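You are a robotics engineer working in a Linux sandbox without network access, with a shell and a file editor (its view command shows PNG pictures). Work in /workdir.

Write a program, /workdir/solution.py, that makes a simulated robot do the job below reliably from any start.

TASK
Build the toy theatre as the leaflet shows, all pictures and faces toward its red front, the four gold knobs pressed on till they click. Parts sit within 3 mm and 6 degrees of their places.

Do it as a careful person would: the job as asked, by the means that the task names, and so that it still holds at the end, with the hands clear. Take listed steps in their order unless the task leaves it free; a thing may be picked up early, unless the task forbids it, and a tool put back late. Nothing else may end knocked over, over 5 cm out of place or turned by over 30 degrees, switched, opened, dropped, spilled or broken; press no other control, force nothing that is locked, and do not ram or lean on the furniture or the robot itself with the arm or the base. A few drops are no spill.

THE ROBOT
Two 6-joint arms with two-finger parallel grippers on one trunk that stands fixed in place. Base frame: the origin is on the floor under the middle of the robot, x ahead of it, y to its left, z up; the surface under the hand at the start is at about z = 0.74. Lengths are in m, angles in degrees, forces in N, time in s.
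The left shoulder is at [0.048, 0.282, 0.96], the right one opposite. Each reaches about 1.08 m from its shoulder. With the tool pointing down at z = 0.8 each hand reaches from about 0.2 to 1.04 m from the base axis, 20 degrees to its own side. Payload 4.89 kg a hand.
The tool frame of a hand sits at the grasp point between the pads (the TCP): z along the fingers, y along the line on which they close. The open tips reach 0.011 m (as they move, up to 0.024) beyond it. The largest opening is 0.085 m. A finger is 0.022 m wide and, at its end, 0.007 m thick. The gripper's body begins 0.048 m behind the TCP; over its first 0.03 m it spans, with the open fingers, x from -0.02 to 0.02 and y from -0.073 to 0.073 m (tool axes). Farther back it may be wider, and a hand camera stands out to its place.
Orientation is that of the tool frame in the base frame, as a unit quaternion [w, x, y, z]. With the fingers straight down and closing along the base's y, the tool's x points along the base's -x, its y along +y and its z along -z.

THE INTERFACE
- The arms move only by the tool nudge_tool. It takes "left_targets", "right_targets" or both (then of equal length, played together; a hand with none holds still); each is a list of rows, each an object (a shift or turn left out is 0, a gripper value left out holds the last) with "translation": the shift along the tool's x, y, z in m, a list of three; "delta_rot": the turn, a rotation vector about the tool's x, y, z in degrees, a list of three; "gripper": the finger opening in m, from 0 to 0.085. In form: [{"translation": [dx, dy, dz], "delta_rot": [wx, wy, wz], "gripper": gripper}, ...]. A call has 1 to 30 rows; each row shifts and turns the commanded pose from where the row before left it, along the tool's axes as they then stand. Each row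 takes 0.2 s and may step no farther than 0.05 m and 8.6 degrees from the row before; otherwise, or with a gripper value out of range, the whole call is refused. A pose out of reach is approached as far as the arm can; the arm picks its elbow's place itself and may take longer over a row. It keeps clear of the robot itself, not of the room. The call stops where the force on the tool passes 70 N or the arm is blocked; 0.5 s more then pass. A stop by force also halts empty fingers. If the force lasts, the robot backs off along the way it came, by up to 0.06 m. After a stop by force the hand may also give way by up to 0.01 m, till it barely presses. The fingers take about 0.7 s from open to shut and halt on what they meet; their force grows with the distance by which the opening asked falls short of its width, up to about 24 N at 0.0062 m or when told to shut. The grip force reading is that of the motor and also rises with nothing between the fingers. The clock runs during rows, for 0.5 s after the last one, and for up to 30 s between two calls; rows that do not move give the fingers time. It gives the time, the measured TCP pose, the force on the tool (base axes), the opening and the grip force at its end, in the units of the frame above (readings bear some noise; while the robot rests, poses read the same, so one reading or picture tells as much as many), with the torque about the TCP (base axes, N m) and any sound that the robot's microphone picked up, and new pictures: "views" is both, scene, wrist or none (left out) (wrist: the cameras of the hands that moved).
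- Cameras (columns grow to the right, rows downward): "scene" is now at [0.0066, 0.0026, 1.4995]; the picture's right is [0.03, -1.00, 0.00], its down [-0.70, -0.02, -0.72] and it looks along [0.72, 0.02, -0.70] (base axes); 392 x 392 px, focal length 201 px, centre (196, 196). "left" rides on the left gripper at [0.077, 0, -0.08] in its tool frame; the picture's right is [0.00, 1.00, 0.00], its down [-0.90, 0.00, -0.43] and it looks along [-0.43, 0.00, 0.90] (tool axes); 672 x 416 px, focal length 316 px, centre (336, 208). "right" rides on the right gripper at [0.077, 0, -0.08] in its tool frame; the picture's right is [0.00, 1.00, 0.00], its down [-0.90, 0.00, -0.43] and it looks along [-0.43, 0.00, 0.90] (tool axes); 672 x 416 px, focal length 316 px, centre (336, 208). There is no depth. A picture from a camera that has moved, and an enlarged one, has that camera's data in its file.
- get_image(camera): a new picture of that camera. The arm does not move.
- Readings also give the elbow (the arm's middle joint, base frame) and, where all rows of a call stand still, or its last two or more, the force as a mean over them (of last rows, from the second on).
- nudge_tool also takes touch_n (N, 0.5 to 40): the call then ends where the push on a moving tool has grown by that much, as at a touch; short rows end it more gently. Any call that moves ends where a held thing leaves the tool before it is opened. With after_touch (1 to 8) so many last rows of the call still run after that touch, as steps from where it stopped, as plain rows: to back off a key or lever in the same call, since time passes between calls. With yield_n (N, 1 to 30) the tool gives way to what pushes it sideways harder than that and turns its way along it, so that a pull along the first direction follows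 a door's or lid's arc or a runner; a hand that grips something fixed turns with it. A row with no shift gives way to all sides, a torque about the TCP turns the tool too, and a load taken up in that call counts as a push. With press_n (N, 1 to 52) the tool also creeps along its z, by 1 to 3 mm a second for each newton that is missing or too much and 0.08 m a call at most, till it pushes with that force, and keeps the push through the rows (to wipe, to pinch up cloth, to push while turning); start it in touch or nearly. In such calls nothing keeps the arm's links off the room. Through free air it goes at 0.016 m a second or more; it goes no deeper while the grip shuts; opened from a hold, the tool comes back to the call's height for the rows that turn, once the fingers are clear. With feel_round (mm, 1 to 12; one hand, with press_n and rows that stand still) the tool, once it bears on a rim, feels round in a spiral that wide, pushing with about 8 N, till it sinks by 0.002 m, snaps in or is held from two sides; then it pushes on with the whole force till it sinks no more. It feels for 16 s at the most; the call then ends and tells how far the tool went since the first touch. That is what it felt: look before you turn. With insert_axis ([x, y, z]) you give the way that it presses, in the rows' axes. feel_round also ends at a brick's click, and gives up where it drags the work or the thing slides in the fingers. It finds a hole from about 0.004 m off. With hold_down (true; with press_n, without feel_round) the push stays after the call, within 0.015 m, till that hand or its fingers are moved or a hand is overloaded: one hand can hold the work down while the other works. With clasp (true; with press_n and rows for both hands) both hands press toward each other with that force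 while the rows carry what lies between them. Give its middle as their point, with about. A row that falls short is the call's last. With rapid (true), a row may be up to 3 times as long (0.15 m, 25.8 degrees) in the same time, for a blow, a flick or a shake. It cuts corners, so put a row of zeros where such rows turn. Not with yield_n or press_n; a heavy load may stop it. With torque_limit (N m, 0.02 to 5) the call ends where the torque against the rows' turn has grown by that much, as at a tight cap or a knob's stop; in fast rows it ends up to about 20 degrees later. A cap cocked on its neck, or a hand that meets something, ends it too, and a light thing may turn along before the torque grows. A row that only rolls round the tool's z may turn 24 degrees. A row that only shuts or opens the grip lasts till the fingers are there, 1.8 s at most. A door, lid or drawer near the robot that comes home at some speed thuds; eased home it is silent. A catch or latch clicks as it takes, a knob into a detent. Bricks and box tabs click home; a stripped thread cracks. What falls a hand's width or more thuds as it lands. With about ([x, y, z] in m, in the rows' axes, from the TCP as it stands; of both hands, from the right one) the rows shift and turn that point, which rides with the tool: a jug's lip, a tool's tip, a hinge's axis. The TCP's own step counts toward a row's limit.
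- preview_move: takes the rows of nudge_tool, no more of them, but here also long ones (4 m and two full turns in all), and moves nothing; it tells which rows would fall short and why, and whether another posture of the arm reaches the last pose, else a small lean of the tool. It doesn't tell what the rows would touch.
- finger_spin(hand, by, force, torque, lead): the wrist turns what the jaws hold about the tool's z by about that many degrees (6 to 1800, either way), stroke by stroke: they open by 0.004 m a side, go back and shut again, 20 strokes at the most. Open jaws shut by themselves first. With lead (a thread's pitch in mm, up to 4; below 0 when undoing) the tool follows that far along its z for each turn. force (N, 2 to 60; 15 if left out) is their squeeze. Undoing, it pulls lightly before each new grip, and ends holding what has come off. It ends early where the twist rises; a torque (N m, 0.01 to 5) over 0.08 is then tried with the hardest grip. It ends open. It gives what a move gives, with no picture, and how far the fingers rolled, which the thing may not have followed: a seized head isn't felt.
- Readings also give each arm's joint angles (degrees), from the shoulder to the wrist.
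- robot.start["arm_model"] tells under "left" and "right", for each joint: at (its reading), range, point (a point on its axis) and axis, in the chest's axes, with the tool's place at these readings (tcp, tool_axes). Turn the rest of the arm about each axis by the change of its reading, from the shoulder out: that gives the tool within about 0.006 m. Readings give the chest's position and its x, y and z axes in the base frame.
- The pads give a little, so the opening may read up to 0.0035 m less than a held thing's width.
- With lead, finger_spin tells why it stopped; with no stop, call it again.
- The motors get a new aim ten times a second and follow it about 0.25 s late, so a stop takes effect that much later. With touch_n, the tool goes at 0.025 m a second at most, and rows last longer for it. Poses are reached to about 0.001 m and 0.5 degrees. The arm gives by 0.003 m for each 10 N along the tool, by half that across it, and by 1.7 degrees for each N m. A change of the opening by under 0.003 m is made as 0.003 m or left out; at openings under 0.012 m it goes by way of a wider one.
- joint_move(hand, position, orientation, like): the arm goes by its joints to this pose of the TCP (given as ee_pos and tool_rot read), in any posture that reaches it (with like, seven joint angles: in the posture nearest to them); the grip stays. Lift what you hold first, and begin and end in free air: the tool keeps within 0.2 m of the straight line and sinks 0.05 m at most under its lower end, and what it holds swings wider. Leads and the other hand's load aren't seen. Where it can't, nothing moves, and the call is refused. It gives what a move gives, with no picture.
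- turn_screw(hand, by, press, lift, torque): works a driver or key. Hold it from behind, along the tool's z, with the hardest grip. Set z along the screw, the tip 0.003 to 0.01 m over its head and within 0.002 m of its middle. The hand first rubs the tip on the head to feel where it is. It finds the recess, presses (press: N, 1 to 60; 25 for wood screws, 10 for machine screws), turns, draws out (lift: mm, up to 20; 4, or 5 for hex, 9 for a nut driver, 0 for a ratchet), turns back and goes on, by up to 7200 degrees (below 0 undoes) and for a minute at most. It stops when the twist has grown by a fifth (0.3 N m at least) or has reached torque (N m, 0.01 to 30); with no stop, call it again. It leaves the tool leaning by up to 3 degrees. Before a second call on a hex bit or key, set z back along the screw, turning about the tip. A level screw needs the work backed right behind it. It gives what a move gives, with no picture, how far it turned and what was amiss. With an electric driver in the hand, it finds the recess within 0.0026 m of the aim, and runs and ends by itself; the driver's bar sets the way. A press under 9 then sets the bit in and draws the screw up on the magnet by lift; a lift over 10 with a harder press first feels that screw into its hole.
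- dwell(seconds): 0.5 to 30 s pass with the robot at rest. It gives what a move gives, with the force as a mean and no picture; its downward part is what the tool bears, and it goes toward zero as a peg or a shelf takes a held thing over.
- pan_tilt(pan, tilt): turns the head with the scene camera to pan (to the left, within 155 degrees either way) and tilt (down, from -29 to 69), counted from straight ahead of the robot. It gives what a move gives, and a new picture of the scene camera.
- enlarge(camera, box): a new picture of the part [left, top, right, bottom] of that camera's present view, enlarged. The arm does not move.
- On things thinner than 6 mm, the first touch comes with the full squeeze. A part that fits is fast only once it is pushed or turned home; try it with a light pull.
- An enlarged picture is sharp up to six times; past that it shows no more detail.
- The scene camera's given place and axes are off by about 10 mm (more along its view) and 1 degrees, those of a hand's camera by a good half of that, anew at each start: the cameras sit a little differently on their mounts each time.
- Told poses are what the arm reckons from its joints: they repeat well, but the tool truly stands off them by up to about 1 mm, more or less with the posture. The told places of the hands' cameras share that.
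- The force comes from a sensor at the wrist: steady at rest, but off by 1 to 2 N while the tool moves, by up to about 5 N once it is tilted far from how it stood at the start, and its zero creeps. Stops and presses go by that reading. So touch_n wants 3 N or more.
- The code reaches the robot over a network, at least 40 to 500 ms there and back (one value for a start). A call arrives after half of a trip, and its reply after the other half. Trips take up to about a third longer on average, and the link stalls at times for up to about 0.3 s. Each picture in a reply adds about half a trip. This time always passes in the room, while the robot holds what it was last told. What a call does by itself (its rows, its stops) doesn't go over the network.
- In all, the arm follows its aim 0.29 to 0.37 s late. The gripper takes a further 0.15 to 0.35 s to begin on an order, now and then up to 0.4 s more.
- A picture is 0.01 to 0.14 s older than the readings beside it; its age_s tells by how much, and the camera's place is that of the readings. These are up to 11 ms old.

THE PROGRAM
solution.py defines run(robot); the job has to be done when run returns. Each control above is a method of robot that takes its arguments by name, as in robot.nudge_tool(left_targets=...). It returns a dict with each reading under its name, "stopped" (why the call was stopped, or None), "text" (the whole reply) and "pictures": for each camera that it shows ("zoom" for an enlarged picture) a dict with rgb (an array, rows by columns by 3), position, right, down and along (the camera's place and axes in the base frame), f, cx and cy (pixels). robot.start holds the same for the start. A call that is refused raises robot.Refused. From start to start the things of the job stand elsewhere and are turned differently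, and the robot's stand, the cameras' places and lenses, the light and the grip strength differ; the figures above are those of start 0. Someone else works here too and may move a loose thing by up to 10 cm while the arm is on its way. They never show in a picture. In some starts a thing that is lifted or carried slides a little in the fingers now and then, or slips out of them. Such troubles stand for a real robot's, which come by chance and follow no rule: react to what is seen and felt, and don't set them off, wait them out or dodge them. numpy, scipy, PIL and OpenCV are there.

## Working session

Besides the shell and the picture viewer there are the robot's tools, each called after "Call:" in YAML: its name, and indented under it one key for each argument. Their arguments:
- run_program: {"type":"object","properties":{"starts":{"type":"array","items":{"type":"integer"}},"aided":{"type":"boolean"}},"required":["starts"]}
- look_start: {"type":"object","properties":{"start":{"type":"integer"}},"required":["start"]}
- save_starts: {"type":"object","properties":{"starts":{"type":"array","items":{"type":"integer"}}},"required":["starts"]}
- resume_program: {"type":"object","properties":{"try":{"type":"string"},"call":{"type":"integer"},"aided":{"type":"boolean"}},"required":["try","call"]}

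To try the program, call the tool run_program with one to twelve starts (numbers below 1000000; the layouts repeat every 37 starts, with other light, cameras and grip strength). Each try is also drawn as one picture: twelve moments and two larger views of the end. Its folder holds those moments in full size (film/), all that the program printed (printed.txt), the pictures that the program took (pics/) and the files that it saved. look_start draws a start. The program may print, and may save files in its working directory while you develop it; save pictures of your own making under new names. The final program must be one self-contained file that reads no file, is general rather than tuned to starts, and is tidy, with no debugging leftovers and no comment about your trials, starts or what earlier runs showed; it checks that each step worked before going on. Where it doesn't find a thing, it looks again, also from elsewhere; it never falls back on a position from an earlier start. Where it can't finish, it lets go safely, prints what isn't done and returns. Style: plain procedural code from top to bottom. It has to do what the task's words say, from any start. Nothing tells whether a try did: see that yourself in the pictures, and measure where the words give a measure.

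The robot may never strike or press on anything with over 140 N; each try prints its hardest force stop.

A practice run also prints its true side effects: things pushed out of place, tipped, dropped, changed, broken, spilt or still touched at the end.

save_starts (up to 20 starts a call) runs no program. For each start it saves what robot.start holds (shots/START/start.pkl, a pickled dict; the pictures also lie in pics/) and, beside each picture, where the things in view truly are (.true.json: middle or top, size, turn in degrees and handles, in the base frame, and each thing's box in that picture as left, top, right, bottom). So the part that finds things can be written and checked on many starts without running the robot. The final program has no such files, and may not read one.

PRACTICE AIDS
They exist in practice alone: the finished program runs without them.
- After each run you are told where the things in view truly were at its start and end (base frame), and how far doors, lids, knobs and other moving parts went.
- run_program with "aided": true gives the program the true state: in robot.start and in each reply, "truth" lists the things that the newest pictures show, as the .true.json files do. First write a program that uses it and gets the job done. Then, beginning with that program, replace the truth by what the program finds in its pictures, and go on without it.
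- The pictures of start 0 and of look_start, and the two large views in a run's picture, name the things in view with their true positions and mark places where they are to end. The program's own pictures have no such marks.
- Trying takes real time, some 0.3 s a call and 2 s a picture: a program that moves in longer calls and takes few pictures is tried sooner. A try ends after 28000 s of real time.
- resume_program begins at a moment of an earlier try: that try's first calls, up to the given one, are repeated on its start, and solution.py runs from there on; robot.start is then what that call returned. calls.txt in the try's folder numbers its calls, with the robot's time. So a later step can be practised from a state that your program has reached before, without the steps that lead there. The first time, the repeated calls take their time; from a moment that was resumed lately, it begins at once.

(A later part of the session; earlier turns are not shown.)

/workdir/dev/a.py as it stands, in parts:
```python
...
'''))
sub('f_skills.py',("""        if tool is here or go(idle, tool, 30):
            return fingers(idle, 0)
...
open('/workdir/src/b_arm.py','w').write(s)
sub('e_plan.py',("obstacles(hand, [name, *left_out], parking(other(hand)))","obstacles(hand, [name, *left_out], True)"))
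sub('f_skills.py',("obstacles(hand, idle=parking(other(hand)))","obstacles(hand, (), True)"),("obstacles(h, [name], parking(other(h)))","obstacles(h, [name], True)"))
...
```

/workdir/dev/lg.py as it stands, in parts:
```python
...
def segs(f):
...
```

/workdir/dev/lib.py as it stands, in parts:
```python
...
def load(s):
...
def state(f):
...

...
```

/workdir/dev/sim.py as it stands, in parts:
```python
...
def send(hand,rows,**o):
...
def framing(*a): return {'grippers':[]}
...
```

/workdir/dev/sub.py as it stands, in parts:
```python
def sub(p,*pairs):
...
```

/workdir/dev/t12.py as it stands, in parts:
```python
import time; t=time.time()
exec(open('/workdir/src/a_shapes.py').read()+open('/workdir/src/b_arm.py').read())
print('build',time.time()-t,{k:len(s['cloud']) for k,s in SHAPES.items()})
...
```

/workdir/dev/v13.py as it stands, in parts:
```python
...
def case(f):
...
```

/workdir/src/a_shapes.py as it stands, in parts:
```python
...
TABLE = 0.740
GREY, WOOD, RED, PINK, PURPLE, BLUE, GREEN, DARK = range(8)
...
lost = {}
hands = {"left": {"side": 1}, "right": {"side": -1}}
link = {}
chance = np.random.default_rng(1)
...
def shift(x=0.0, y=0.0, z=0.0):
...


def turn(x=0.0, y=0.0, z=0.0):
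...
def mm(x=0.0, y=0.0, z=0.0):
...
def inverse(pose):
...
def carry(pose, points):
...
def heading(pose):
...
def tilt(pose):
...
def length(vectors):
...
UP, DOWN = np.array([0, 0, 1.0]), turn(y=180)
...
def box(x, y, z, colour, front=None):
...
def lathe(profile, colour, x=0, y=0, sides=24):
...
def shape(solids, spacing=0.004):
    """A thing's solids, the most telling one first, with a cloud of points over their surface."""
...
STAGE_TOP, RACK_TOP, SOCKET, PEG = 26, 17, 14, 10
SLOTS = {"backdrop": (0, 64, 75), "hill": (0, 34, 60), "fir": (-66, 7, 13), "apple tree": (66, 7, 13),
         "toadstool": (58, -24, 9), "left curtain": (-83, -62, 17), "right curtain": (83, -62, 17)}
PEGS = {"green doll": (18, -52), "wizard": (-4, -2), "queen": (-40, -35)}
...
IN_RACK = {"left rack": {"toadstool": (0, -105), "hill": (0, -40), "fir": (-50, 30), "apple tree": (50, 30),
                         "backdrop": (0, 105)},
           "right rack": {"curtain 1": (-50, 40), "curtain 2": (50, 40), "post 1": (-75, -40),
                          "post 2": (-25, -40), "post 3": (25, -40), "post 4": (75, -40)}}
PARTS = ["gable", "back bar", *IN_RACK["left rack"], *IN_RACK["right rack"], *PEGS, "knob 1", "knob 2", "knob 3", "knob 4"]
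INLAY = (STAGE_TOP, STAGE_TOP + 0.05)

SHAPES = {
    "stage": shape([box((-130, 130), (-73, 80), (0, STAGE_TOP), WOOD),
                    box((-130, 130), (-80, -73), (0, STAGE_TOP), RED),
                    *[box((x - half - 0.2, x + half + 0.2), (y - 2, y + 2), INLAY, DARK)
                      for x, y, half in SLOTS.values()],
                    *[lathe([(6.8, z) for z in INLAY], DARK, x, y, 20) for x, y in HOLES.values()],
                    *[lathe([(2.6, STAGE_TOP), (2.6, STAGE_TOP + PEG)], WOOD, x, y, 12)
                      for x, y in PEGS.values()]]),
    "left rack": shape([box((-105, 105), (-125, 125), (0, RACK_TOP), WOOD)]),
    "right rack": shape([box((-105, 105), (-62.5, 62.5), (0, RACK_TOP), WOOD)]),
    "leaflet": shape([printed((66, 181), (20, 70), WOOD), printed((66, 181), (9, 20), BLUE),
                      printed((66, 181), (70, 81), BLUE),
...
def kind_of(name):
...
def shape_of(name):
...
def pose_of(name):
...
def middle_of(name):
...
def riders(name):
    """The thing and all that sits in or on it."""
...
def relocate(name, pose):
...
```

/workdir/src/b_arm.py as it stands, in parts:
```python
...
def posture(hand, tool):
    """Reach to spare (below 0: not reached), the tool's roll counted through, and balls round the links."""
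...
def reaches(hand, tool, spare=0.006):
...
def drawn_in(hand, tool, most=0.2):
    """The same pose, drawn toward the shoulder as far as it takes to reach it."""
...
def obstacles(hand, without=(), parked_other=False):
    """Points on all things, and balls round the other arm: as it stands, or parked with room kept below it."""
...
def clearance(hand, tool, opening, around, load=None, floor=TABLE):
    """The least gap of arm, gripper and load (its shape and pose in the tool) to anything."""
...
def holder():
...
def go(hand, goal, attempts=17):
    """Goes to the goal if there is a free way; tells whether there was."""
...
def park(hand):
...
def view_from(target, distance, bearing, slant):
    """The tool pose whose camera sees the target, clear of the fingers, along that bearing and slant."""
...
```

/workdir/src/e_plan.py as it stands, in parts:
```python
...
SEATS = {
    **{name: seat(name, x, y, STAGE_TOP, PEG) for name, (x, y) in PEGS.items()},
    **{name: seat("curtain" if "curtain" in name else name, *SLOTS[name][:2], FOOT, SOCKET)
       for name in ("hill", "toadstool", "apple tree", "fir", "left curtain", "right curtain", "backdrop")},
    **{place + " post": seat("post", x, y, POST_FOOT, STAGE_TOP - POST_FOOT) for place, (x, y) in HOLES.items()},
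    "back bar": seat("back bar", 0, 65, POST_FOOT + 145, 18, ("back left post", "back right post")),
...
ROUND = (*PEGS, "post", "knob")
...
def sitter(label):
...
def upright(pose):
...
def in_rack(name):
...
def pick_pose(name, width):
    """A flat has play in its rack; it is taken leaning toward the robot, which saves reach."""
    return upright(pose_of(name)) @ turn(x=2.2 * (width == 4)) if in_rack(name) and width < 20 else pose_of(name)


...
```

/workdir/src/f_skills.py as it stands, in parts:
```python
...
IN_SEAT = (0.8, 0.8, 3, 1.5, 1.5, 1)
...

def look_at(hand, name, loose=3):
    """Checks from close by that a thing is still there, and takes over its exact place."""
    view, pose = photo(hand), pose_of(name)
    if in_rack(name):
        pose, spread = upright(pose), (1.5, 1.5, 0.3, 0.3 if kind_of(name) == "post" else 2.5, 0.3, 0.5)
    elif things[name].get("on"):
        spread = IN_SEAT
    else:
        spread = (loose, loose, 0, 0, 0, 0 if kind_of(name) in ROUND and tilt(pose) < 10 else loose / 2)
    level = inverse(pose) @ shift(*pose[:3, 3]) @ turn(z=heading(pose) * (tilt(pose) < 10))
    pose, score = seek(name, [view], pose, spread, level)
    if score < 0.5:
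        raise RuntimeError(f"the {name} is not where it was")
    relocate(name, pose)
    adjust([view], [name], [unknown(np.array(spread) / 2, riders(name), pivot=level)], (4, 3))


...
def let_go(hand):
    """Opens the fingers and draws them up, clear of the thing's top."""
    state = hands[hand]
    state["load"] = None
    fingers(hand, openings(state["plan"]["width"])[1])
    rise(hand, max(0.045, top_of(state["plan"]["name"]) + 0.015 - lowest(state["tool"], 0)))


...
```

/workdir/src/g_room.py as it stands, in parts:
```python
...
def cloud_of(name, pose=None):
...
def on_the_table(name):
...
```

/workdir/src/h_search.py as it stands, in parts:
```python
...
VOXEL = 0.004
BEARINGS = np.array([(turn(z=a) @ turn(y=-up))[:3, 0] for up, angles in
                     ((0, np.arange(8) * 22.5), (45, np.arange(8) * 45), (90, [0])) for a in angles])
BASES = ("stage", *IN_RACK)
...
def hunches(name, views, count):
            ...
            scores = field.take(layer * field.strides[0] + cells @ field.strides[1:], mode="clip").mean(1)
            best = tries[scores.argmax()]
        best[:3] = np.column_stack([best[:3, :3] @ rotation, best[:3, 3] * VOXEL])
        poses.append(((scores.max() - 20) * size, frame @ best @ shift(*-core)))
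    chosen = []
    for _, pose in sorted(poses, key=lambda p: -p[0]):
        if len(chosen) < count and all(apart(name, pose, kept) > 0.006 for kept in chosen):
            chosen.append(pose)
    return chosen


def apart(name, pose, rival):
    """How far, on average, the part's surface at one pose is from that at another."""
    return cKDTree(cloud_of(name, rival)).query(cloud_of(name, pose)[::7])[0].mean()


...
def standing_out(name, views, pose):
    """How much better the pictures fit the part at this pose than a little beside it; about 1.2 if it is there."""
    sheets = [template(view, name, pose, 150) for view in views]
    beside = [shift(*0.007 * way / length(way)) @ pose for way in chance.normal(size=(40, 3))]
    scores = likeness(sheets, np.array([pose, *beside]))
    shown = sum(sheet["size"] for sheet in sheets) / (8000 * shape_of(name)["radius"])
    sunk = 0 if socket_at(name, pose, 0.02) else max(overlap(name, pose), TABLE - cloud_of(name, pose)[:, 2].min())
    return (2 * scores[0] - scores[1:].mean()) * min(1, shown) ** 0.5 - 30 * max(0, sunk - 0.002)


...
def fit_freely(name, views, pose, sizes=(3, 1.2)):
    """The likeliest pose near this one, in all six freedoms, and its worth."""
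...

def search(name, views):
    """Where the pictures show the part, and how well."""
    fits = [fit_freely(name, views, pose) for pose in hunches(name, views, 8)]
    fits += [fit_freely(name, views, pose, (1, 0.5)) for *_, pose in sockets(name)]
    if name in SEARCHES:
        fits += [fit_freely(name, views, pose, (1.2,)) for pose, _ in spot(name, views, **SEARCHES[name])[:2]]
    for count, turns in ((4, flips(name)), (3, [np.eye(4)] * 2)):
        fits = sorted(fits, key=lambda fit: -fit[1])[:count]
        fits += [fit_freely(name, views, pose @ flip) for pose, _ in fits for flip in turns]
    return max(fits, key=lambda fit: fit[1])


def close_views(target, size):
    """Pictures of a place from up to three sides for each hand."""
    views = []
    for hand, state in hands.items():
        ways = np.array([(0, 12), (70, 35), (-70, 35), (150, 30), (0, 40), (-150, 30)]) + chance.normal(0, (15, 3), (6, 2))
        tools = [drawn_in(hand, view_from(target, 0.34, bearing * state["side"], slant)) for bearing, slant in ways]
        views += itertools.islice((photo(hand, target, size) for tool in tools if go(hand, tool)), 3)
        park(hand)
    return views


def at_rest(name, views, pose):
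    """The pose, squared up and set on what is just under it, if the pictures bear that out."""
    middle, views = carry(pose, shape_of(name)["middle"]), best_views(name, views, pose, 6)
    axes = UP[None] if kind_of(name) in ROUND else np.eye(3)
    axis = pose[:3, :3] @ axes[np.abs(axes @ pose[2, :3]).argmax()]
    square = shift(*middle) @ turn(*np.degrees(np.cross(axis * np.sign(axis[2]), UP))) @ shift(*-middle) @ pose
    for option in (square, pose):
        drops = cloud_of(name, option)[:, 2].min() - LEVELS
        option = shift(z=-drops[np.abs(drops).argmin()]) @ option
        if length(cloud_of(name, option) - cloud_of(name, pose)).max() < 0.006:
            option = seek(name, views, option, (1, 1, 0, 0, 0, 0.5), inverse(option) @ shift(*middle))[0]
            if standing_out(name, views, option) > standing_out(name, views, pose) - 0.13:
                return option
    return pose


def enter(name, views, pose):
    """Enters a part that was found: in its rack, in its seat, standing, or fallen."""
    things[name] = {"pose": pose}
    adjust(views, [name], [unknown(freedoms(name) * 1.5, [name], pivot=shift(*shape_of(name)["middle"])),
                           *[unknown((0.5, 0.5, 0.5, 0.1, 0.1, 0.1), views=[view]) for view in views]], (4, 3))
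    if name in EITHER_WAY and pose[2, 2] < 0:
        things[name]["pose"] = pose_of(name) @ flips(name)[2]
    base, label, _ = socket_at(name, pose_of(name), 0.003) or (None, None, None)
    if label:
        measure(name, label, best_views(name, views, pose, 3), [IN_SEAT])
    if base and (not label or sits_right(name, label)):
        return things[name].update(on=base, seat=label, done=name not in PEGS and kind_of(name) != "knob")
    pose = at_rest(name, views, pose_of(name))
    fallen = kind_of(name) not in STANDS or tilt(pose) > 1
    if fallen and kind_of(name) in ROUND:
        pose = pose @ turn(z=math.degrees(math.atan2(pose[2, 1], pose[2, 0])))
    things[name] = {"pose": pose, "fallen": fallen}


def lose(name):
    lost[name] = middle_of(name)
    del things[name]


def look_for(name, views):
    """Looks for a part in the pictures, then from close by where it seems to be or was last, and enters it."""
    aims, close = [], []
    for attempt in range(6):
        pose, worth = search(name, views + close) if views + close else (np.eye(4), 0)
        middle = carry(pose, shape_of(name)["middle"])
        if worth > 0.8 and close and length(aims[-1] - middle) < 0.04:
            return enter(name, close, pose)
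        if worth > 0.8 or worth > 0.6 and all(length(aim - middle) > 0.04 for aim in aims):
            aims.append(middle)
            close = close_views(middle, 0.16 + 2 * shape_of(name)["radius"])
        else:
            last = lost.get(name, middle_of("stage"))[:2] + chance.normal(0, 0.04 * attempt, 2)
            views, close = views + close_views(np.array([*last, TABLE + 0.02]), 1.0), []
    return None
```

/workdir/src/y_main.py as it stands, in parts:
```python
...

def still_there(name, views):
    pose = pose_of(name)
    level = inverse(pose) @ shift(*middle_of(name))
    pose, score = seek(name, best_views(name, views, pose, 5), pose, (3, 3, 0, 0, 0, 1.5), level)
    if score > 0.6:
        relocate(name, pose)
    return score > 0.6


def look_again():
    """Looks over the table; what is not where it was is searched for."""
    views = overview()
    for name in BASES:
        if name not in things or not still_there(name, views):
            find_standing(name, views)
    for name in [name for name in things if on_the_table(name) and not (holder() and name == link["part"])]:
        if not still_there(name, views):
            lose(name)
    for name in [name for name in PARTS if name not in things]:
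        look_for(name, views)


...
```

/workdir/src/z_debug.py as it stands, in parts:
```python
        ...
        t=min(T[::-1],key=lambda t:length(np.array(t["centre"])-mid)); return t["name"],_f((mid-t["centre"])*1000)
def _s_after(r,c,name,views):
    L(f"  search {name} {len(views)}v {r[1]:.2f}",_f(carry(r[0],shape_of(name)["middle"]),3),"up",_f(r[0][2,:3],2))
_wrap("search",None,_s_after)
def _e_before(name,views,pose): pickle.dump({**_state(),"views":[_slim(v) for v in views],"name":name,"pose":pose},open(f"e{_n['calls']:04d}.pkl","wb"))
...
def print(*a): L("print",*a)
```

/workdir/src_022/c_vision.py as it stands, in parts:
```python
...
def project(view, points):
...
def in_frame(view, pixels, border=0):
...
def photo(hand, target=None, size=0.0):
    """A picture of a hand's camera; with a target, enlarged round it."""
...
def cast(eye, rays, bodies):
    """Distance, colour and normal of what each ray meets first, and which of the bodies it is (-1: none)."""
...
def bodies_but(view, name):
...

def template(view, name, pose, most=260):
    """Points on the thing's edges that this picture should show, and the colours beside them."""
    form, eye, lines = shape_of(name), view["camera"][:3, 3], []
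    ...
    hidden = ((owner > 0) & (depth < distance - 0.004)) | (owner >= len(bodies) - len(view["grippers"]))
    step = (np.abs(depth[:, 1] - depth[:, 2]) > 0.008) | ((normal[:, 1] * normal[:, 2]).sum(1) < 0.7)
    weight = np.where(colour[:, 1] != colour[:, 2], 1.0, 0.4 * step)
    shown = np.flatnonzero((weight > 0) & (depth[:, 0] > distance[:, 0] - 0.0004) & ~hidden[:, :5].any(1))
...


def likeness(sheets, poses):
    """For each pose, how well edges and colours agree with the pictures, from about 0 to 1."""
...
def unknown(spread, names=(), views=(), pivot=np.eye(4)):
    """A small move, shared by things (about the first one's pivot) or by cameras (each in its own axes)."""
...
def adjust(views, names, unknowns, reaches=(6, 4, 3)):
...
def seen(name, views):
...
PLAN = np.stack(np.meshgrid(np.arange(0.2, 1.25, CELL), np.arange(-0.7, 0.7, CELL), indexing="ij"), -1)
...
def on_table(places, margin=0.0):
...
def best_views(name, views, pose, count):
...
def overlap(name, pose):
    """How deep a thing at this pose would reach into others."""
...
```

View /workdir/pics/m.png

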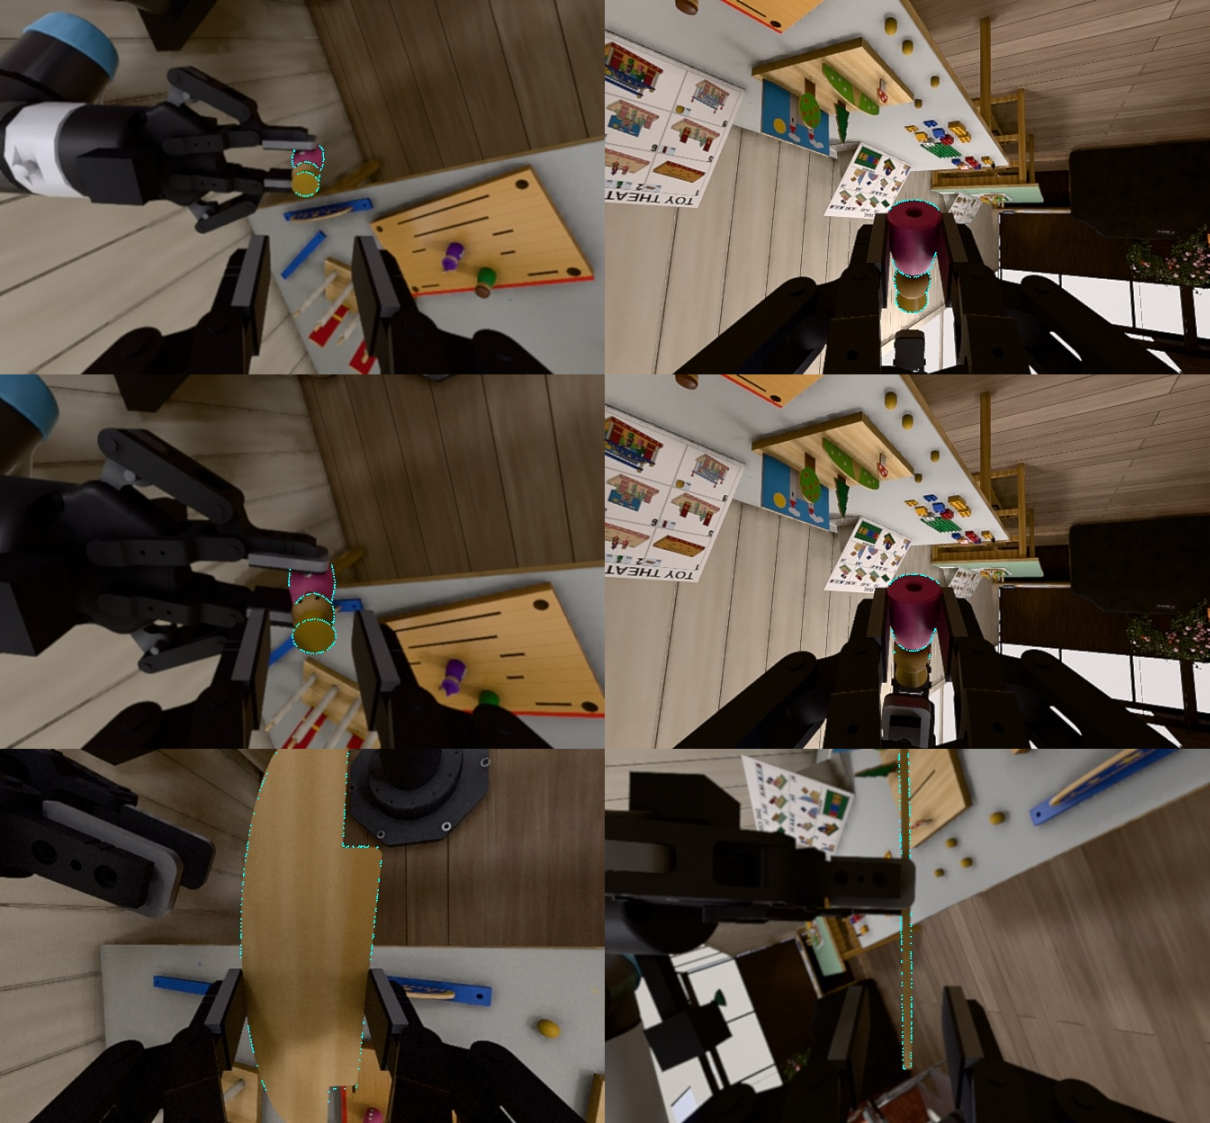

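```bash
cd /workdir/dev; cat sub.py; cp -r ../src ../src_023; python3 - <<'EOF'
from sub import sub
sub('a_shapes.py',
('''    "left rack": shape([box((-105, 105), (-125, 125), (0, RACK_TOP), WOOD)]),
    "right rack": shape([box((-105, 105), (-62.5, 62.5), (0, RACK_TOP), WOOD)]),
''','''    "left rack": rack(125, IN_RACK["left rack"]),
    "right rack": rack(62.5, IN_RACK["right rack"]),
'''),
('''INLAY = (STAGE_TOP, STAGE_TOP + 0.05)
''','''INLAY = (STAGE_TOP, STAGE_TOP + 0.05)


def rack(deep, places):
    """A rack's board; its slots have no edges to look for, since its parts hide them at first."""
    slots = [lathe([(7.5, RACK_TOP), (7.5, RACK_TOP + 0.05)], DARK, x, y, 12) if "post" in part else
             box(x + np.array([-1, 1]) * SLOTS.get(part, SLOTS["left curtain"])[2], (y - 2.3, y + 2.3),
                 (RACK_TOP, RACK_TOP + 0.05), DARK) for part, (x, y) in places.items()]
    return shape([box((-105, 105), (-deep, deep), (0, RACK_TOP), WOOD),
                  *[{**slot, "edges": slot["edges"][:0]} for slot in slots]])

'''))
sub('c_vision.py',
('''    step = (np.abs(depth[:, 1] - depth[:, 2]) > 0.008) | ((normal[:, 1] * normal[:, 2]).sum(1) < 0.7)
''','''    step = np.abs(depth[:, 1] - depth[:, 2]) > np.where(owner[:, 1] == owner[:, 2], 0.008, 0.003)
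    step |= (normal[:, 1] * normal[:, 2]).sum(1) < 0.7
'''),
('''def template(view''','''def shows(view, points):
    """Which of the points lie open in a picture."""
    eye = view["camera"][:3, 3]
    far = length(points - eye)
    depth = cast(eye, (points - eye) / far[:, None], bodies_but(view, None))[0]
    return in_frame(view, project(view, points)) & (depth > far - 0.001)


def template(view'''))
sub('e_plan.py',
('''if in_rack(name) and width < 20 else pose_of(name)''','''if in_rack(name) and width == 4 else pose_of(name)'''),
('''upright(pose_of(name)) @ turn(x=2.2 * (width == 4)) if''','''upright(pose_of(name)) @ turn(x=2.2) if'''))
sub('f_skills.py',
('''def look_at(hand, name, loose=3):
    """Checks from close by that a thing is still there, and takes over its exact place."""
    view, pose = photo(hand), pose_of(name)
    if in_rack(name):
        pose, spread = upright(pose), (1.5, 1.5, 0.3, 0.3 if kind_of(name) == "post" else 2.5, 0.3, 0.5)
    elif things[name].get("on"):
        spread = IN_SEAT
    else:
        spread = (loose, loose, 0, 0, 0, 0 if kind_of(name) in ROUND and tilt(pose) < 10 else loose / 2)
    level = inverse(pose) @ shift(*pose[:3, 3]) @ turn(z=heading(pose) * (tilt(pose) < 10))
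    pose, score = seek(name, [view], pose, spread, level)
    if score < 0.5:
        raise RuntimeError(f"the {name} is not where it was")
    relocate(name, pose)
    adjust([view], [name], [unknown(np.array(spread) / 2, riders(name), pivot=level)], (4, 3))
''','''def refit(name, views, least, loose=3):
    """Takes over a thing's exact place if the pictures show it that well near where it was; tells whether they do."""
    pose, stands = pose_of(name), tilt(pose_of(name)) < 10
    if in_rack(name) and kind_of(name) == "post":
        spread = (1.5, 1.5, 0.3, *[0.3 if len(views) == 1 else 2.5] * 2, 0)
    elif in_rack(name):
        pose, spread = upright(pose), (1.5, 1.5, 0.3, 2.5, 0.3, 0.5)
    elif things[name].get("on"):
        spread = IN_SEAT
    else:
        spread = (loose, loose, 0, 0, 0, 0 if kind_of(name) in ROUND and stands else loose / 2)
    level = inverse(pose) @ (upright(pose) if stands else shift(*middle_of(name)))
    pose, score = seek(name, views, pose, spread, level)
    if score > least:
        relocate(name, pose)
        adjust(views, [name], [unknown(np.array(spread) / 2, riders(name), pivot=level)], (4, 3))
    return score > least


def look_at(hand, name, loose=3):
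    """Checks from close by that a thing is still there."""
    if not refit(name, [photo(hand)], 0.4 if things[name].get("fallen") else 0.5, loose):
        raise RuntimeError(f"the {name} is not where it was")
'''))
EOF
cat > v15.py <<'EOF'
exec(open('/workdir/dev/lib.py').read())
import collections
R=collections.defaultdict(list); _seek=seek
def seek(*a,**k):
    global last; last=_seek(*a,**k); return last
for f in sys.argv[1:]:
    S=state(f); V=S['views']
    for n in sorted((n for n in things if n in PARTS or n in BASES),key=lambda n:n not in BASES):
        p=pose_of(n); W=best_views(n,V,p,5); size=sum(template(v,n,p,20)['size'] for v in W)/(8000*shape_of(n)['radius'])
        if W: refit(n,W,.45)
        R[kind_of(n),things[n].get('on','-')].append(f"{last[1] if W else 0:.2f}/{size:.1f}"+(f"({tilt(pose_of(n)):.0f}°)" if tilt(pose_of(n))>2 else ''))
for k in sorted(R): print(*k,' '.join(sorted(R[k])[:5]),'..',sorted(R[k])[-1])
EOF
ls ../runs/023*/v*.pkl | wc -l; python3 v15.py 023_start37/v0547.pkl 023_start39/v0461.pkl $(ls /workdir/runs/023_start38/v1[014]*.pkl /workdir/runs/023_start43/v1[04]*.pkl /workdir/runs/023_start40/v0[89]*.pkl /workdir/runs/023_start44/v0[13]*.pkl)
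```

```text
def sub(p,*pairs):
    p='/workdir/src/'+p; s=open(p).read()
    for a,b in pairs:
        assert s.count(a)==1,(p,a,s.count(a))
        s=s.replace(a,b)
    open(p,'w').write(s)
90
apple tree left rack 0.89/0.4(6°) 0.90/0.4(6°) 0.90/0.5(6°) .. 0.90/0.5(6°)
apple tree stage 0.76/0.3(3°) 0.81/0.2(3°) 0.84/0.7 0.87/0.7 0.89/0.8 .. 0.91/0.9(4°)
back bar - 0.50/0.6 0.97/0.6 0.98/0.4 0.98/0.6 0.98/0.6 .. 0.99/0.6
back bar stage 0.94/0.8 0.95/0.8 0.97/0.8 0.97/0.9 .. 0.97/0.9
backdrop left rack 0.87/0.4(6°) 0.88/0.5(6°) 0.89/0.5(6°) 0.89/0.6(6°) 0.92/0.5(6°) .. 0.92/0.5(6°)
backdrop stage 0.83/1.1(3°) 0.85/0.8(3°) 0.85/0.9(3°) 0.86/0.9(3°) 0.91/1.0(3°) .. 0.92/1.1(3°)
curtain right rack 0.87/0.4(3°) 0.88/0.3(4°) 0.88/0.3(4°) 0.88/0.3(4°) 0.89/0.3(3°) .. 0.96/0.2(5°)
curtain stage 0.83/0.4 0.84/0.4 0.86/0.5(3°) 0.87/0.3 0.87/0.6(3°) .. 0.95/1.1(2°)
fir left rack 0.84/0.3(6°) 0.85/0.3(6°) 0.87/0.3(7°) 0.88/0.2(6°) .. 0.88/0.2(6°)
fir stage 0.65/0.5 0.65/0.6 0.67/0.6(2°) 0.70/0.6(2°) 0.83/0.9 .. 0.88/0.8
gable - 0.86/0.7 0.86/0.8 0.86/0.9 0.87/1.3 0.88/0.9 .. 0.90/0.6
gable stage 0.91/1.4 0.91/1.5 0.91/1.7 0.93/1.6 .. 0.93/1.6
green doll - 0.96/0.3 0.97/0.3 .. 0.97/0.3
green doll stage 0.87/0.5 0.88/0.6 0.89/0.5 0.89/0.6 0.89/0.6 .. 0.94/0.6
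hill left rack 0.91/0.6(3°) 0.91/0.6(3°) 0.93/0.6(3°) .. 0.93/0.6(3°)
hill stage 0.70/0.2 0.71/0.2 0.75/0.7 0.79/0.8 0.79/0.8 .. 0.92/0.9
knob - 0.00/0.0 0.81/0.2 0.82/0.2 0.99/0.3 0.99/0.4 .. 1.00/0.8
knob stage 0.97/0.9 0.98/0.5 0.98/0.9 0.99/0.4 0.99/0.5 .. 1.00/0.4
left rack - 0.96/0.5 0.97/0.5 0.97/0.5 0.97/0.5 0.97/0.5 .. 0.98/0.5
post right rack 0.77/0.1 0.77/0.1 0.81/0.2 0.82/0.2(7°) 0.86/0.2 .. 0.97/0.1
post stage 0.60/0.1 0.66/0.1 0.66/0.1 0.70/0.2 0.72/0.1 .. 0.91/0.2
queen - 0.89/0.6 0.94/0.6 .. 0.94/0.6
queen stage 0.79/0.4 0.80/0.4 0.82/0.8 0.83/0.9 0.85/0.5 .. 0.88/0.7
right rack - 0.90/0.6 0.91/0.6 0.92/0.4 0.92/0.7 0.95/0.4 .. 0.97/0.6
stage - 0.20/1.8 0.88/0.8 0.89/0.8 0.89/1.2 0.90/1.1 .. 0.97/2.0
toadstool left rack 0.76/0.5 0.77/0.5 0.78/0.5 .. 0.78/0.5
toadstool stage 0.69/0.4(3°) 0.75/0.4 0.78/0.9 0.87/0.3 0.87/0.7 .. 0.90/0.4
wizard - 0.26/0.5(66°) 0.27/0.5(66°) 0.94/0.2 0.95/0.2 .. 0.95/0.2
wizard stage 0.79/0.5 0.83/0.6 0.84/0.9 0.86/0.7 0.86/0.7 .. 0.91/0.1
```

```bash
cd /workdir/dev; ls ../runs/022_start4 | grep -vE '^[moefsv][0-9]'; ls ../runs/022_start4/film | head -20 | tr '\n' ' '; python3 - <<'EOF'
import glob,re
from lg import segs
import collections
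R=collections.defaultdict(list)
for d in sorted(glob.glob('/workdir/runs/022*')):
    for s in segs(d+'/log.txt'):
        n=s[0].split('== ')[-1]
        if n in('hill','toadstool','apple tree','fir','left curtain','right curtain','backdrop'):
            m=[re.findall(r'off \[([^\]]*)\] \[([^\]]*)\]',l)[0] for l in s if 'meas' in l]
            if len(m)>1: R[n].append(f"{m[-2][1].split(',')[0]}>{m[-1][1].split(',')[0]}(z{m[-2][0].split(',')[2].strip()})")
for n in R: print(n,*R[n])
EOF
```

```text
calls.txt
end.pkl
film
film.png
log.txt
pics
printed.txt
solution.py
00_0s.png 01_40s.png 02_93s.png 03_137s.png 04_203s.png 05_294s.png 06_456s.png 07_627s.png 08_820s.png 09_962s.png 10_1130s.png 11_1303s.png Traceback (most recent call last):
  File "<stdin>", line 9, in <module>
IndexError: list index out of range
```

View /workdir/runs/023_start38/film.png

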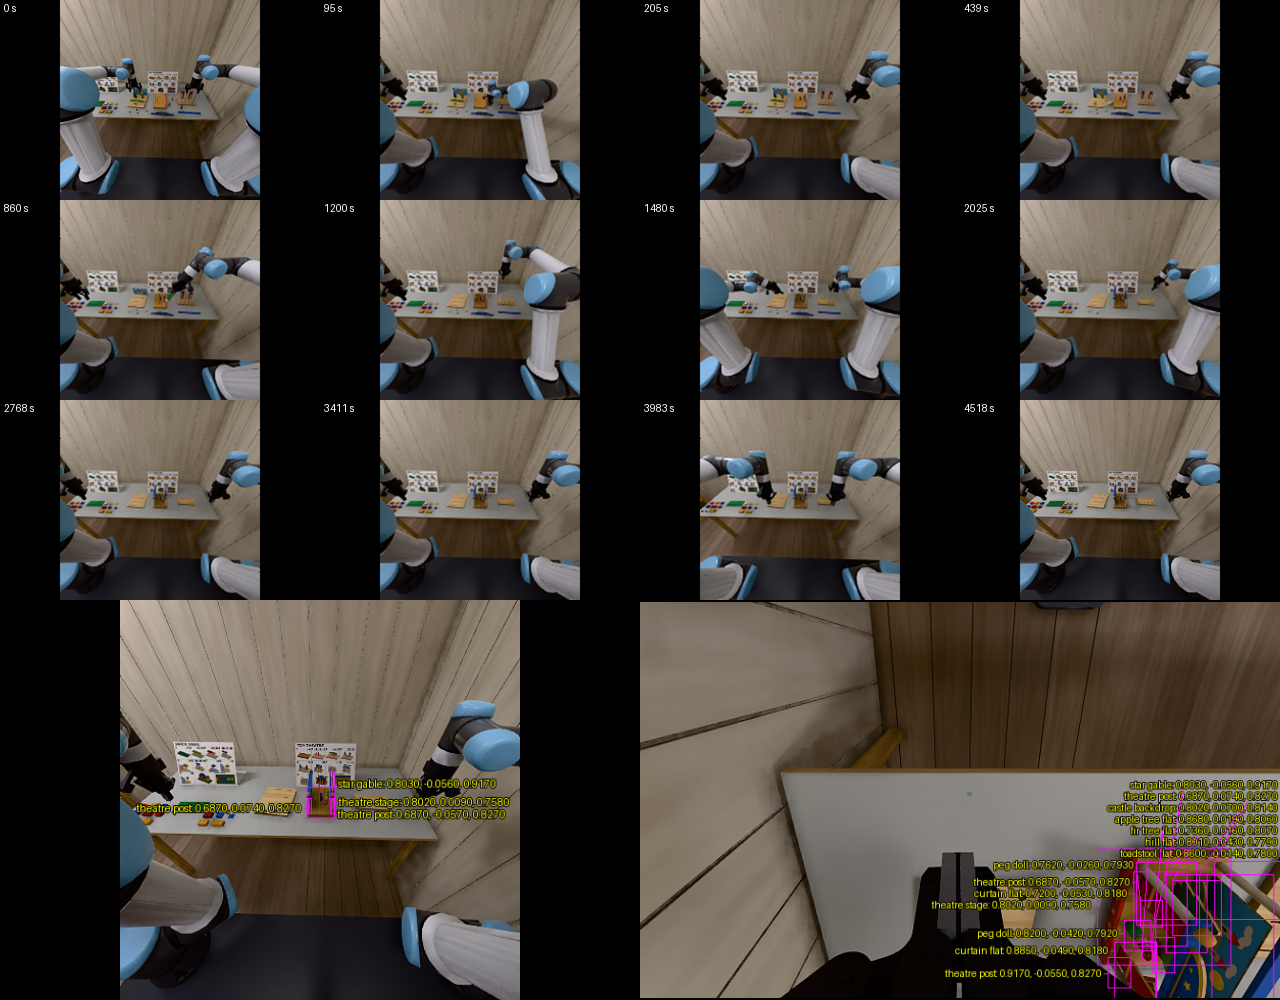

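```bash
cd /workdir/dev; cat > ln.py <<'EOF'
import glob,re,sys
from lg import segs
import collections
R=collections.defaultdict(list)
for d in sorted(glob.glob(f'/workdir/runs/{sys.argv[1]}*')):
    for s in segs(d+'/log.txt'):
        n=s[0].split('== ')[-1]
        if n in('hill','toadstool','apple tree','fir','left curtain','right curtain','backdrop'):
            m=[x for l in s for x in re.findall(r'off \[([^\]]*)\] \[([^\]]*)\]',l)]
            if len(m)>1: R[n].append(f"{m[-2][1].split(',')[0]}>{m[-1][1].split(',')[0]}(y{m[-2][0].split(',')[1].strip()} z{m[-2][0].split(',')[2].strip()})")
for n in R: print(n,*R[n])
EOF
python3 ln.py 022
```

```text
hill -0.0>-0.4(y0.3 z0.9) -0.9>-3.5(y-0.7 z1.1) -0.8>0.0(y-0.5 z3.6) -0.0>-0.0(y0.3 z1.3) 0.0>-0.5(y0.3 z0.5) 0.0>-0.4(y-0.3 z1.1) 0.2>-0.2(y0.3 z0.9) 0.1>-0.7(y-0.3 z0.8)
toadstool 0.2>-0.9(y0.2 z0.0) 0.1>0.3(y0.4 z0.1) -0.2>-2.0(y-0.4 z0.1) 0.1>0.7(y-0.0 z-0.0) -0.3>-0.9(y0.1 z-0.1) -0.1>-0.3(y-0.1 z0.4) 0.8>-0.5(y-0.3 z-0.0) -0.1>-0.4(y0.3 z-0.4)
apple tree 0.1>2.7(y0.1 z1.0) -0.1>-0.3(y-0.3 z1.2) -0.3>-1.9(y-0.1 z1.9) 1.2>2.1(y-0.3 z2.0) -0.2>-0.2(y-0.2 z1.1) -0.1>-1.4(y-0.2 z1.2) 0.1>-0.2(y-0.3 z1.4) 0.0>-0.3(y-0.0 z0.8)
fir 0.1>2.2(y0.4 z0.5) 0.2>0.0(y0.1 z0.6) 0.0>0.2(y0.2 z0.6) 0.1>0.1(y-0.2 z0.7) -0.2>-1.5(y0.3 z0.6) -0.4>-0.3(y0.0 z0.9) -0.0>0.0(y0.3 z0.6) -0.3>-0.2(y-0.3 z0.6)
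left curtain -0.1>-0.1(y-0.0 z1.6) -0.1>0.1(y-0.0 z0.7) -0.4>-2.6(y-0.1 z0.6) -0.3>0.2(y-0.1 z0.6) -0.3>-0.0(y0.1 z0.4) -0.1>-0.0(y-0.3 z0.7) -0.1>-0.1(y-0.0 z0.5) 0.3>-1.9(y-0.1 z0.7)
right curtain -0.2>-0.1(y0.1 z0.8) -0.1>2.0(y-0.1 z0.7) -0.2>0.0(y-0.1 z0.8) 0.1>2.1(y0.2 z0.5) -0.4>-2.4(y-0.4 z0.9) 0.3>-0.2(y-0.0 z0.6) 0.0>-0.1(y-0.2 z0.8)
backdrop 0.2>-0.1(y0.1 z0.2) -0.3>-2.5(y1.1 z0.4) -0.5>0.4(y0.0 z0.6) -0.0>-0.1(y-0.0 z0.6) 0.6>3.7(y-0.4 z1.0) 0.1>0.0(y0.2 z1.2) -0.2>-0.2(y-0.1 z0.8) -0.3>2.5(y-0.2 z0.9)
```

```bash
cd /workdir/dev; cat > v16.py <<'EOF'
"""lean of the tall flats over the rest of a run"""
exec(open('/workdir/dev/lib.py').read())
for d in sorted(glob.glob(f'/workdir/runs/{sys.argv[1]}*')):
    G={}
    for f in sorted(glob.glob(d+'/m*.pkl')):
        S=pickle.load(open(f,'rb')); lab=S['args'][1]
        if lab in ('backdrop','back left post','front right post','gable','back left knob','front right knob'): G.setdefault(lab,[]).append(f)
    row={}
    for lab,fs in G.items():
        V=[]
        for f in fs[-2:]: V+=state(f)['views']
        for l in ('left curtain','right curtain','backdrop'):
            n=sitter(l)
            if not n: continue
            p=pose_of('stage')@SEATS[l]['pose']@mm(z=7)
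            P=np.array([p@turn(x=a)@mm(z=-7) for a in np.arange(-4,4.1,.5)])
            sh=[template(v,n,P[8]) for v in V]; sc=likeness(sh,P); size=sum(s['size'] for s in sh)
            row.setdefault(l,[]).append(f'{-4+.5*sc.argmax():4.1f}' if size>150 and sc.max()-sc.min()>.1 else '   ?')
    print(d[-7:],' | '.join(l[0]+':'+''.join(r) for l,r in row.items()))
EOF
python3 v16.py 022; python3 ln.py 023 | tail -3
```

```text
start10 l:-0.5 0.5   ? 1.0-1.0   ? | r:-0.5   ? 0.0 0.0   ? 0.0 | b: 0.0 0.0 0.0 0.0   ?
start11 l:-0.5-0.5   ?-0.5   ?   ? | r: 4.0   ? 1.0 1.5   ? 1.0 | b:-3.0-3.5-3.5-4.0-4.0
start15 l:-2.5-3.5   ?-3.0-0.5-3.0 | r:-2.5   ? 0.0 0.5   ? 0.0 | b: 0.0-0.5 0.0 0.0 0.0
start17 l: 0.0-0.5   ? 0.0   ?-0.5 | b:-0.5   ? 0.0-0.5 0.0
start19 l:-0.5   ?   ? 0.5   ?   ? | r: 2.0   ? 3.0 3.5   ? 2.5 | b: 3.5 3.0 3.5 3.5 3.5
_start4 l: 0.0 0.5   ? 0.5   ?   ? | r:-2.5-3.5-2.5-2.5   ?-2.5 | b: 0.0-1.0 0.0-0.5 0.0
_start5 l: 0.5 0.5   ?   ? 0.0 | r:-0.5-0.5 0.0   ?-0.5 | b:-0.5-0.5 0.0-0.5
_start8 l:   ?   ?   ?-2.5   ?   ? | r:-0.5   ? 0.5-1.5   ? 0.5 | b: 3.0 3.0 3.5 2.5 3.5
left curtain 0.5>0.1(y0.3 z0.4) -0.1>2.1(y-0.2 z0.7) -0.1>0.7(y-0.3 z0.6)
right curtain 0.2>-1.3(y0.2 z0.8) -0.2>-2.3(y-0.4 z0.8) -0.2>-0.0(y0.2 z0.6)
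backdrop 0.1>3.4(y0.1 z0.7) 0.7>-2.7(y1.1 z0.4) 0.3>3.3(y0.2 z0.6)
```

```bash
cd /workdir/dev; python3 - <<'EOF'
from sub import sub
sub('f_skills.py',
('''    """Opens the fingers and draws them up, clear of the thing's top."""
    state = hands[hand]
    state["load"] = None
''','''    """Opens the fingers and draws them up; a thin thing first comes to rest between them, so that it cannot tip."""
    state = hands[hand]
    state["load"] = None
    if state["plan"]["width"] == 4:
        send(hand, [{"gripper": 0.007}, *[{}] * 5])
'''))
s=open('/workdir/src/h_search.py').read()
a=s.index('def close_views'); b=s.index('def at_rest')
s=s[:a]+'''def close_views(points, weights, size):
    """Three pictures for each hand, from close by and from different sides, of as many of the points as can be seen."""
    views = []
    for hand in hands:
        around, options = obstacles(hand), []
        for aim in chance.choice(points, 150, p=weights / weights.sum()):
            tool = drawn_in(hand, view_from(aim, 0.34, chance.uniform(-180, 180), chance.uniform(0, 45)))
            if reaches(hand, tool) and abs(posture(hand, tool)[1]) < 200 and clearance(hand, tool, 0.04, around) > 0.025:
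                options.append((tool, aim, shows(framing(hand, tool, aim, size), points)))
        for _ in range(3):
            options.sort(key=lambda option: -(weights @ option[2]) * min(
                [0.25, *[length((view["camera"] - option[0] @ hands[hand]["mount"])[:3, 3]) for view in views]]))
            aim = next((aim for tool, aim, _ in options[:8] if go(hand, tool)), None)
            if aim is not None:
                views.append(photo(hand, aim, size))
                weights = weights * (1 - 0.6 * shows(views[-1], points))
        park(hand)
    return views


def hiding_places(name, views):
    """Places over the table, weighted by how near a part like this was lost and by how little the pictures show them."""
    lasts = [state["pose"][:2, 3] for n, state in lost.items() if kind_of(n) == kind_of(name)] or [middle_of("stage")[:2]]
    places = PLAN[on_table(PLAN)]
    near = sum(np.exp(-length(places - last) / 0.08) for last in lasts)
    points = np.column_stack([chance.choice(places, 500, p=near / near.sum()), TABLE + chance.choice((0.01, 0.033), 500)])
    above_all = cast(np.array([0.7, 0, 9.0]), (points - (0.7, 0, 9)) / length(points - (0.7, 0, 9))[:, None],
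                     [(shape_of(n), pose_of(n)) for n in (*BASES, "leaflet") if n in things])[0]
    points = points[above_all > length(points - (0.7, 0, 9))]
    return points, np.prod([1 - 0.6 * shows(view, points) for view in views] + [np.ones(len(points))], 0)


'''+s[b:]
a=s.index('def lose(')
s=s[:a]+'''def lose(name):
    lost[name] = things.pop(name)
    lost[name].setdefault("seat", None)


def look_for(name, views):
    """Looks for a part in the pictures, then from close by where it seems to be or may be hidden, and enters it."""
    aims, poses = [], [lost[name]["pose"]] if name in lost else []
    for least in (1.0, 1.0, 1.0, 0.9, 0.8, 0.8, 0.75):
        pose, worth = search(name, views[-24:], poses) if views else (poses[0], 1.0)
        poses, middle = [pose], carry(pose, shape_of(name)["middle"])
        checked = any(length(aim - middle) < 0.04 for aim in aims)
        if checked and worth > least:
            return enter(name, best_views(name, views, pose, 6), pose)
        if not checked and worth > least - 0.2:
            aims.append(middle)
            points = (chance.choice(cloud_of(name, pose), 80) + middle) / 2 + 0.002 * UP
            views = views + close_views(points, np.ones(80), 0.16 + 2 * shape_of(name)["radius"])
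        else:
            views = views + close_views(*hiding_places(name, views), 1.0)
    return None
'''
open('/workdir/src/h_search.py','w').write(s)
sub('h_search.py',
('''def search(name, views):
    """Where the pictures show the part, and how well."""
    fits = [fit_freely(name, views, pose) for pose in hunches(name, views, 8)]
''','''def search(name, views, guesses):
    """Where the pictures show the part, and how well."""
    fits = [fit_freely(name, views, pose) for pose in [*guesses, *hunches(name, views, 12)]]
'''),
('''    return (2 * scores[0] - scores[1:].mean()) * min(1, shown) ** 0.5 - 30 * max(0, sunk - 0.002)''',
'''    taken = any(apart(name, pose, pose_of(n)) < 0.004 for n in things if n != name and kind_of(n) == kind_of(name))
    return (2 * scores[0] - scores[1:].mean()) * min(1, shown) ** 0.5 - 30 * max(0, sunk - 0.002) - taken'''),
('''        return things[name].update(on=base, seat=label, done=name not in PEGS and kind_of(name) != "knob")''',
'''        stayed = name in lost and lost[name]["seat"] == label and lost[name].get("done")
        return things[name].update(on=base, seat=label, done=stayed or name not in PEGS and kind_of(name) != "knob")'''))
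sub('y_main.py',
('''def still_there(name, views):
    pose = pose_of(name)
    level = inverse(pose) @ shift(*middle_of(name))
    pose, score = seek(name, best_views(name, views, pose, 5), pose, (3, 3, 0, 0, 0, 1.5), level)
    if score > 0.6:
        relocate(name, pose)
    return score > 0.6
''','''def still_there(name, views):
    """A thing that the pictures hardly show is taken to be where it was."""
    views = best_views(name, views, pose_of(name), 5)
    hidden = sum(template(view, name, pose_of(name), 20)["size"] for view in views) < 60
    return hidden or refit(name, views, 0.5 if things[name].get("on") else 0.6)
'''),
('''    for name in [name for name in things if on_the_table(name) and not (holder() and name == link["part"])]:
        if not still_there(name, views):''','''    for name in PARTS:
        if name in things and not (holder() and name == link["part"]) and not still_there(name, views):'''))
EOF
sed -i 's/def _s_after(r,c,name,views):/def _s_after(r,c,name,views,*a):/; s/_wrap("search",None,_s_after)/_wrap("search",lambda n,V,g:pickle.dump({**_state(),"views":[_slim(v) for v in V],"name":n,"guesses":g},open(f"q{_n['"'"'calls'"'"']:04d}.pkl","wb")),_s_after)/' ../src/z_debug.py; grep -n '"search"' ../src/z_debug.py | cut -c1-200
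cat > bs.py <<'EOF'
"""bs.py nviews case.. : search benchmark"""
exec(open('/workdir/dev/v13.py').read().split("if __name__")[0])
FS=sorted(os.path.basename(f)[:-4] for f in glob.glob('/workdir/dev/cases/*.pkl'))
def prepared(f,n):
    c=f'/workdir/dev/cases/{f}.fit'; S=case(f); lost.clear()
    if os.path.exists(c): things.clear(); things.update(pickle.load(open(c,'rb')))
    else:
        for x in [*BASES,*PARTS]:
            if x in things and not still_there(x,S['views']): print('  gone',x); del things[x]
        pickle.dump(things,open(c,'wb'))
    return S,S['views']+S['more'][:n]
if __name__=='__main__':
  for f in [g for a in sys.argv[2:] for g in FS if a in g]:
    S,V=prepared(f,int(sys.argv[1])); name=S['name']; t=time.time(); _h=hunches; H=[]
    def hunches(*a): H[:]=_h(*a); return H
    pose,w=search(name,V,[]); hunches=_h
    print(f,name,f"worth {w:.2f} err {1000*apart(name,pose,S['gt']):.0f}",'hunch',[k for k,p in enumerate(H) if apart(name,p,S['gt'])<.007],f'{time.time()-t:.0f}s',flush=True)
EOF
(python3 bs.py 0 39_0431 39_1300 37_0519 > s1.txt 2>&1 &); python3 bs.py 6 39_0431 39_1300 37_0519; cat s1.txt
```

```text
74:_wrap("search",lambda n,V,g:pickle.dump({**_state(),"views":[_slim(v) for v in V],"name":n,"guesses":g},open(f"q{_n['calls']:04d}.pkl","wb")),_s_after)
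023_39_0431 apple tree worth 0.71 err 100 hunch [] 26s
023_39_1300 fir worth 0.76 err 385 hunch [] 21s
023_37_0519 curtain 1 worth 0.99 err 1 hunch [0] 25s
023_39_0431 apple tree worth 0.60 err 17 hunch [] 13s
023_39_1300 fir worth 0.64 err 355 hunch [] 13s
023_37_0519 curtain 1 worth 0.70 err 57 hunch [4] 16s
```

```bash
cd /workdir/dev; cat > v17.py <<'EOF'
exec(open('/workdir/dev/bs.py').read().split("if __name__")[0].replace('"""bs','"""',1)) if 0 else None
src=open('/workdir/dev/bs.py').read(); exec(src[:src.rindex("if __name__")])
import inspect
H=open('/workdir/src/h_search.py').read(); H=H[H.index('def hunches'):H.index('def apart')].replace("    return chosen","    return locals()"); exec(H)
for f in sys.argv[1:]:
    S,V=prepared('023_'+f,6); name=S['name']; Lc=hunches(name,V,12); gt=inverse(Lc['frame'])@S['gt']; field=Lc['field']; core=Lc['core']
    c=carry(gt,core)/VOXEL; P=np.array(np.unravel_index(Lc['places'],field.shape[1:])).T
    print(f,'nearest place',length(P-c).min().round(1),'promise',Lc['promise'].reshape(field.shape[1:])[tuple(c.round().astype(int))].round(2),'of',np.percentile(Lc['promise'][Lc['places']],[0,50,100]))
    R=gt[:3,:3]; wire=Lc['wire']; rim=wire[np.not_equal(*(wire[:, 2:] @ R[2] > 0.1).T)][:40]
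    pts=np.concatenate([rim[:,0]-core,Lc['body']])@R.T/VOXEL; layer=np.append(np.abs(rim[:, 1] @ R.T @ BEARINGS.T).argmax(1),[len(BEARINGS)]*20); q=(pts+c).round().astype(int)
    size=np.linalg.det(np.cov(pts[:, :2].T) + 0.15 * np.cov(pts[:, 2]) * np.eye(2)) ** 0.25
    for nm,A,b in (('wide',Lc['wide'],30),('field',field,20)):
        v=A[layer,q[:,0],q[:,1],q[:,2]]; print('  ',nm,'E',v[:40].mean(),'C',v[40:].mean(),'score',((v.mean()-b)*size).round())
    print('   coarse ranks',np.round(sorted([x[0] for x in Lc['found']])[::-1])[[0,10,100,300]],'fine',np.round(sorted([x[0] for x in Lc['poses']])[::-1])[[0,10,50,100]])
    for p in Lc['chosen'][:6]:
        g=inverse(Lc['frame'])@p; R=g[:3,:3]; rim=wire[np.not_equal(*(wire[:, 2:] @ R[2] > 0.1).T)]; q=(carry(g,rim[:,0])/VOXEL).round().astype(int).clip(0,np.array(field.shape[1:])-1); b=(carry(g,Lc['body']+core)/VOXEL).round().astype(int).clip(0,np.array(field.shape[1:])-1)
        print('     ',F(carry(p,core),3),F(p[2,:3],2),'E',field[np.abs(rim[:, 1] @ R.T @ BEARINGS.T).argmax(1),q[:,0],q[:,1],q[:,2]].mean().round(),'C',field[-1][tuple(b.T)].mean().round(),f'overlap {1000*overlap(name,p):.1f}')
EOF
python3 v17.py 39_0431 39_1300
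```

```text
39_0431 nearest place 7.4 promise 0.19 of [0.461 0.653 1.142]
   wide E 68.225 C 0.0 score 92.0
   field E 62.875 C 0.0 score 130.0
   coarse ranks [83. 63. 38. 19.] fine [105.  94.  76.  60.]
      0.909 0.279 0.781  0.91  0.42  0.02 E 60.0 C -0.0 overlap 1.8
      0.903 0.258 0.785 -0.64  0.35 -0.68 E 57.0 C -2.0 overlap 2.4
      0.908 0.303 0.790  0.26  0.35 -0.90 E 49.0 C 0.0 overlap -0.3
      0.905 0.299 0.799  0.82  0.34  0.45 E 60.0 C -2.0 overlap 1.0
      0.913 0.335 0.791 -0.61 -0.30 -0.74 E 52.0 C -3.0 overlap -3.0
      0.890 0.276 0.825 -0.21 -0.35  0.91 E 52.0 C -4.0 overlap 0.1
39_1300 nearest place 7.9 promise 0.34 of [0.511 0.704 0.979]
   wide E 76.375 C 4.0 score 122.0
   field E 50.35 C 0.0 score 74.0
   coarse ranks [123.  85.  61.  42.] fine [127. 113.  97.  82.]
      0.906 0.238 0.775  0.89 -0.43 -0.16 E 57.0 C -1.0 overlap -0.8
      0.911 0.261 0.773  0.79  0.51 -0.34 E 65.0 C 0.0 overlap 1.6
      0.896 0.249 0.796  0.85 -0.34  0.40 E 60.0 C 0.0 overlap 1.1
      0.881 0.221 0.814 -0.34  0.48  0.81 E 58.0 C -1.0 overlap 2.0
      0.900 0.284 0.796  0.74  0.48  0.47 E 58.0 C 0.0 overlap 1.9
      0.906 0.270 0.784 -0.86  0.50  0.11 E 52.0 C 0.0 overlap 2.8
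```

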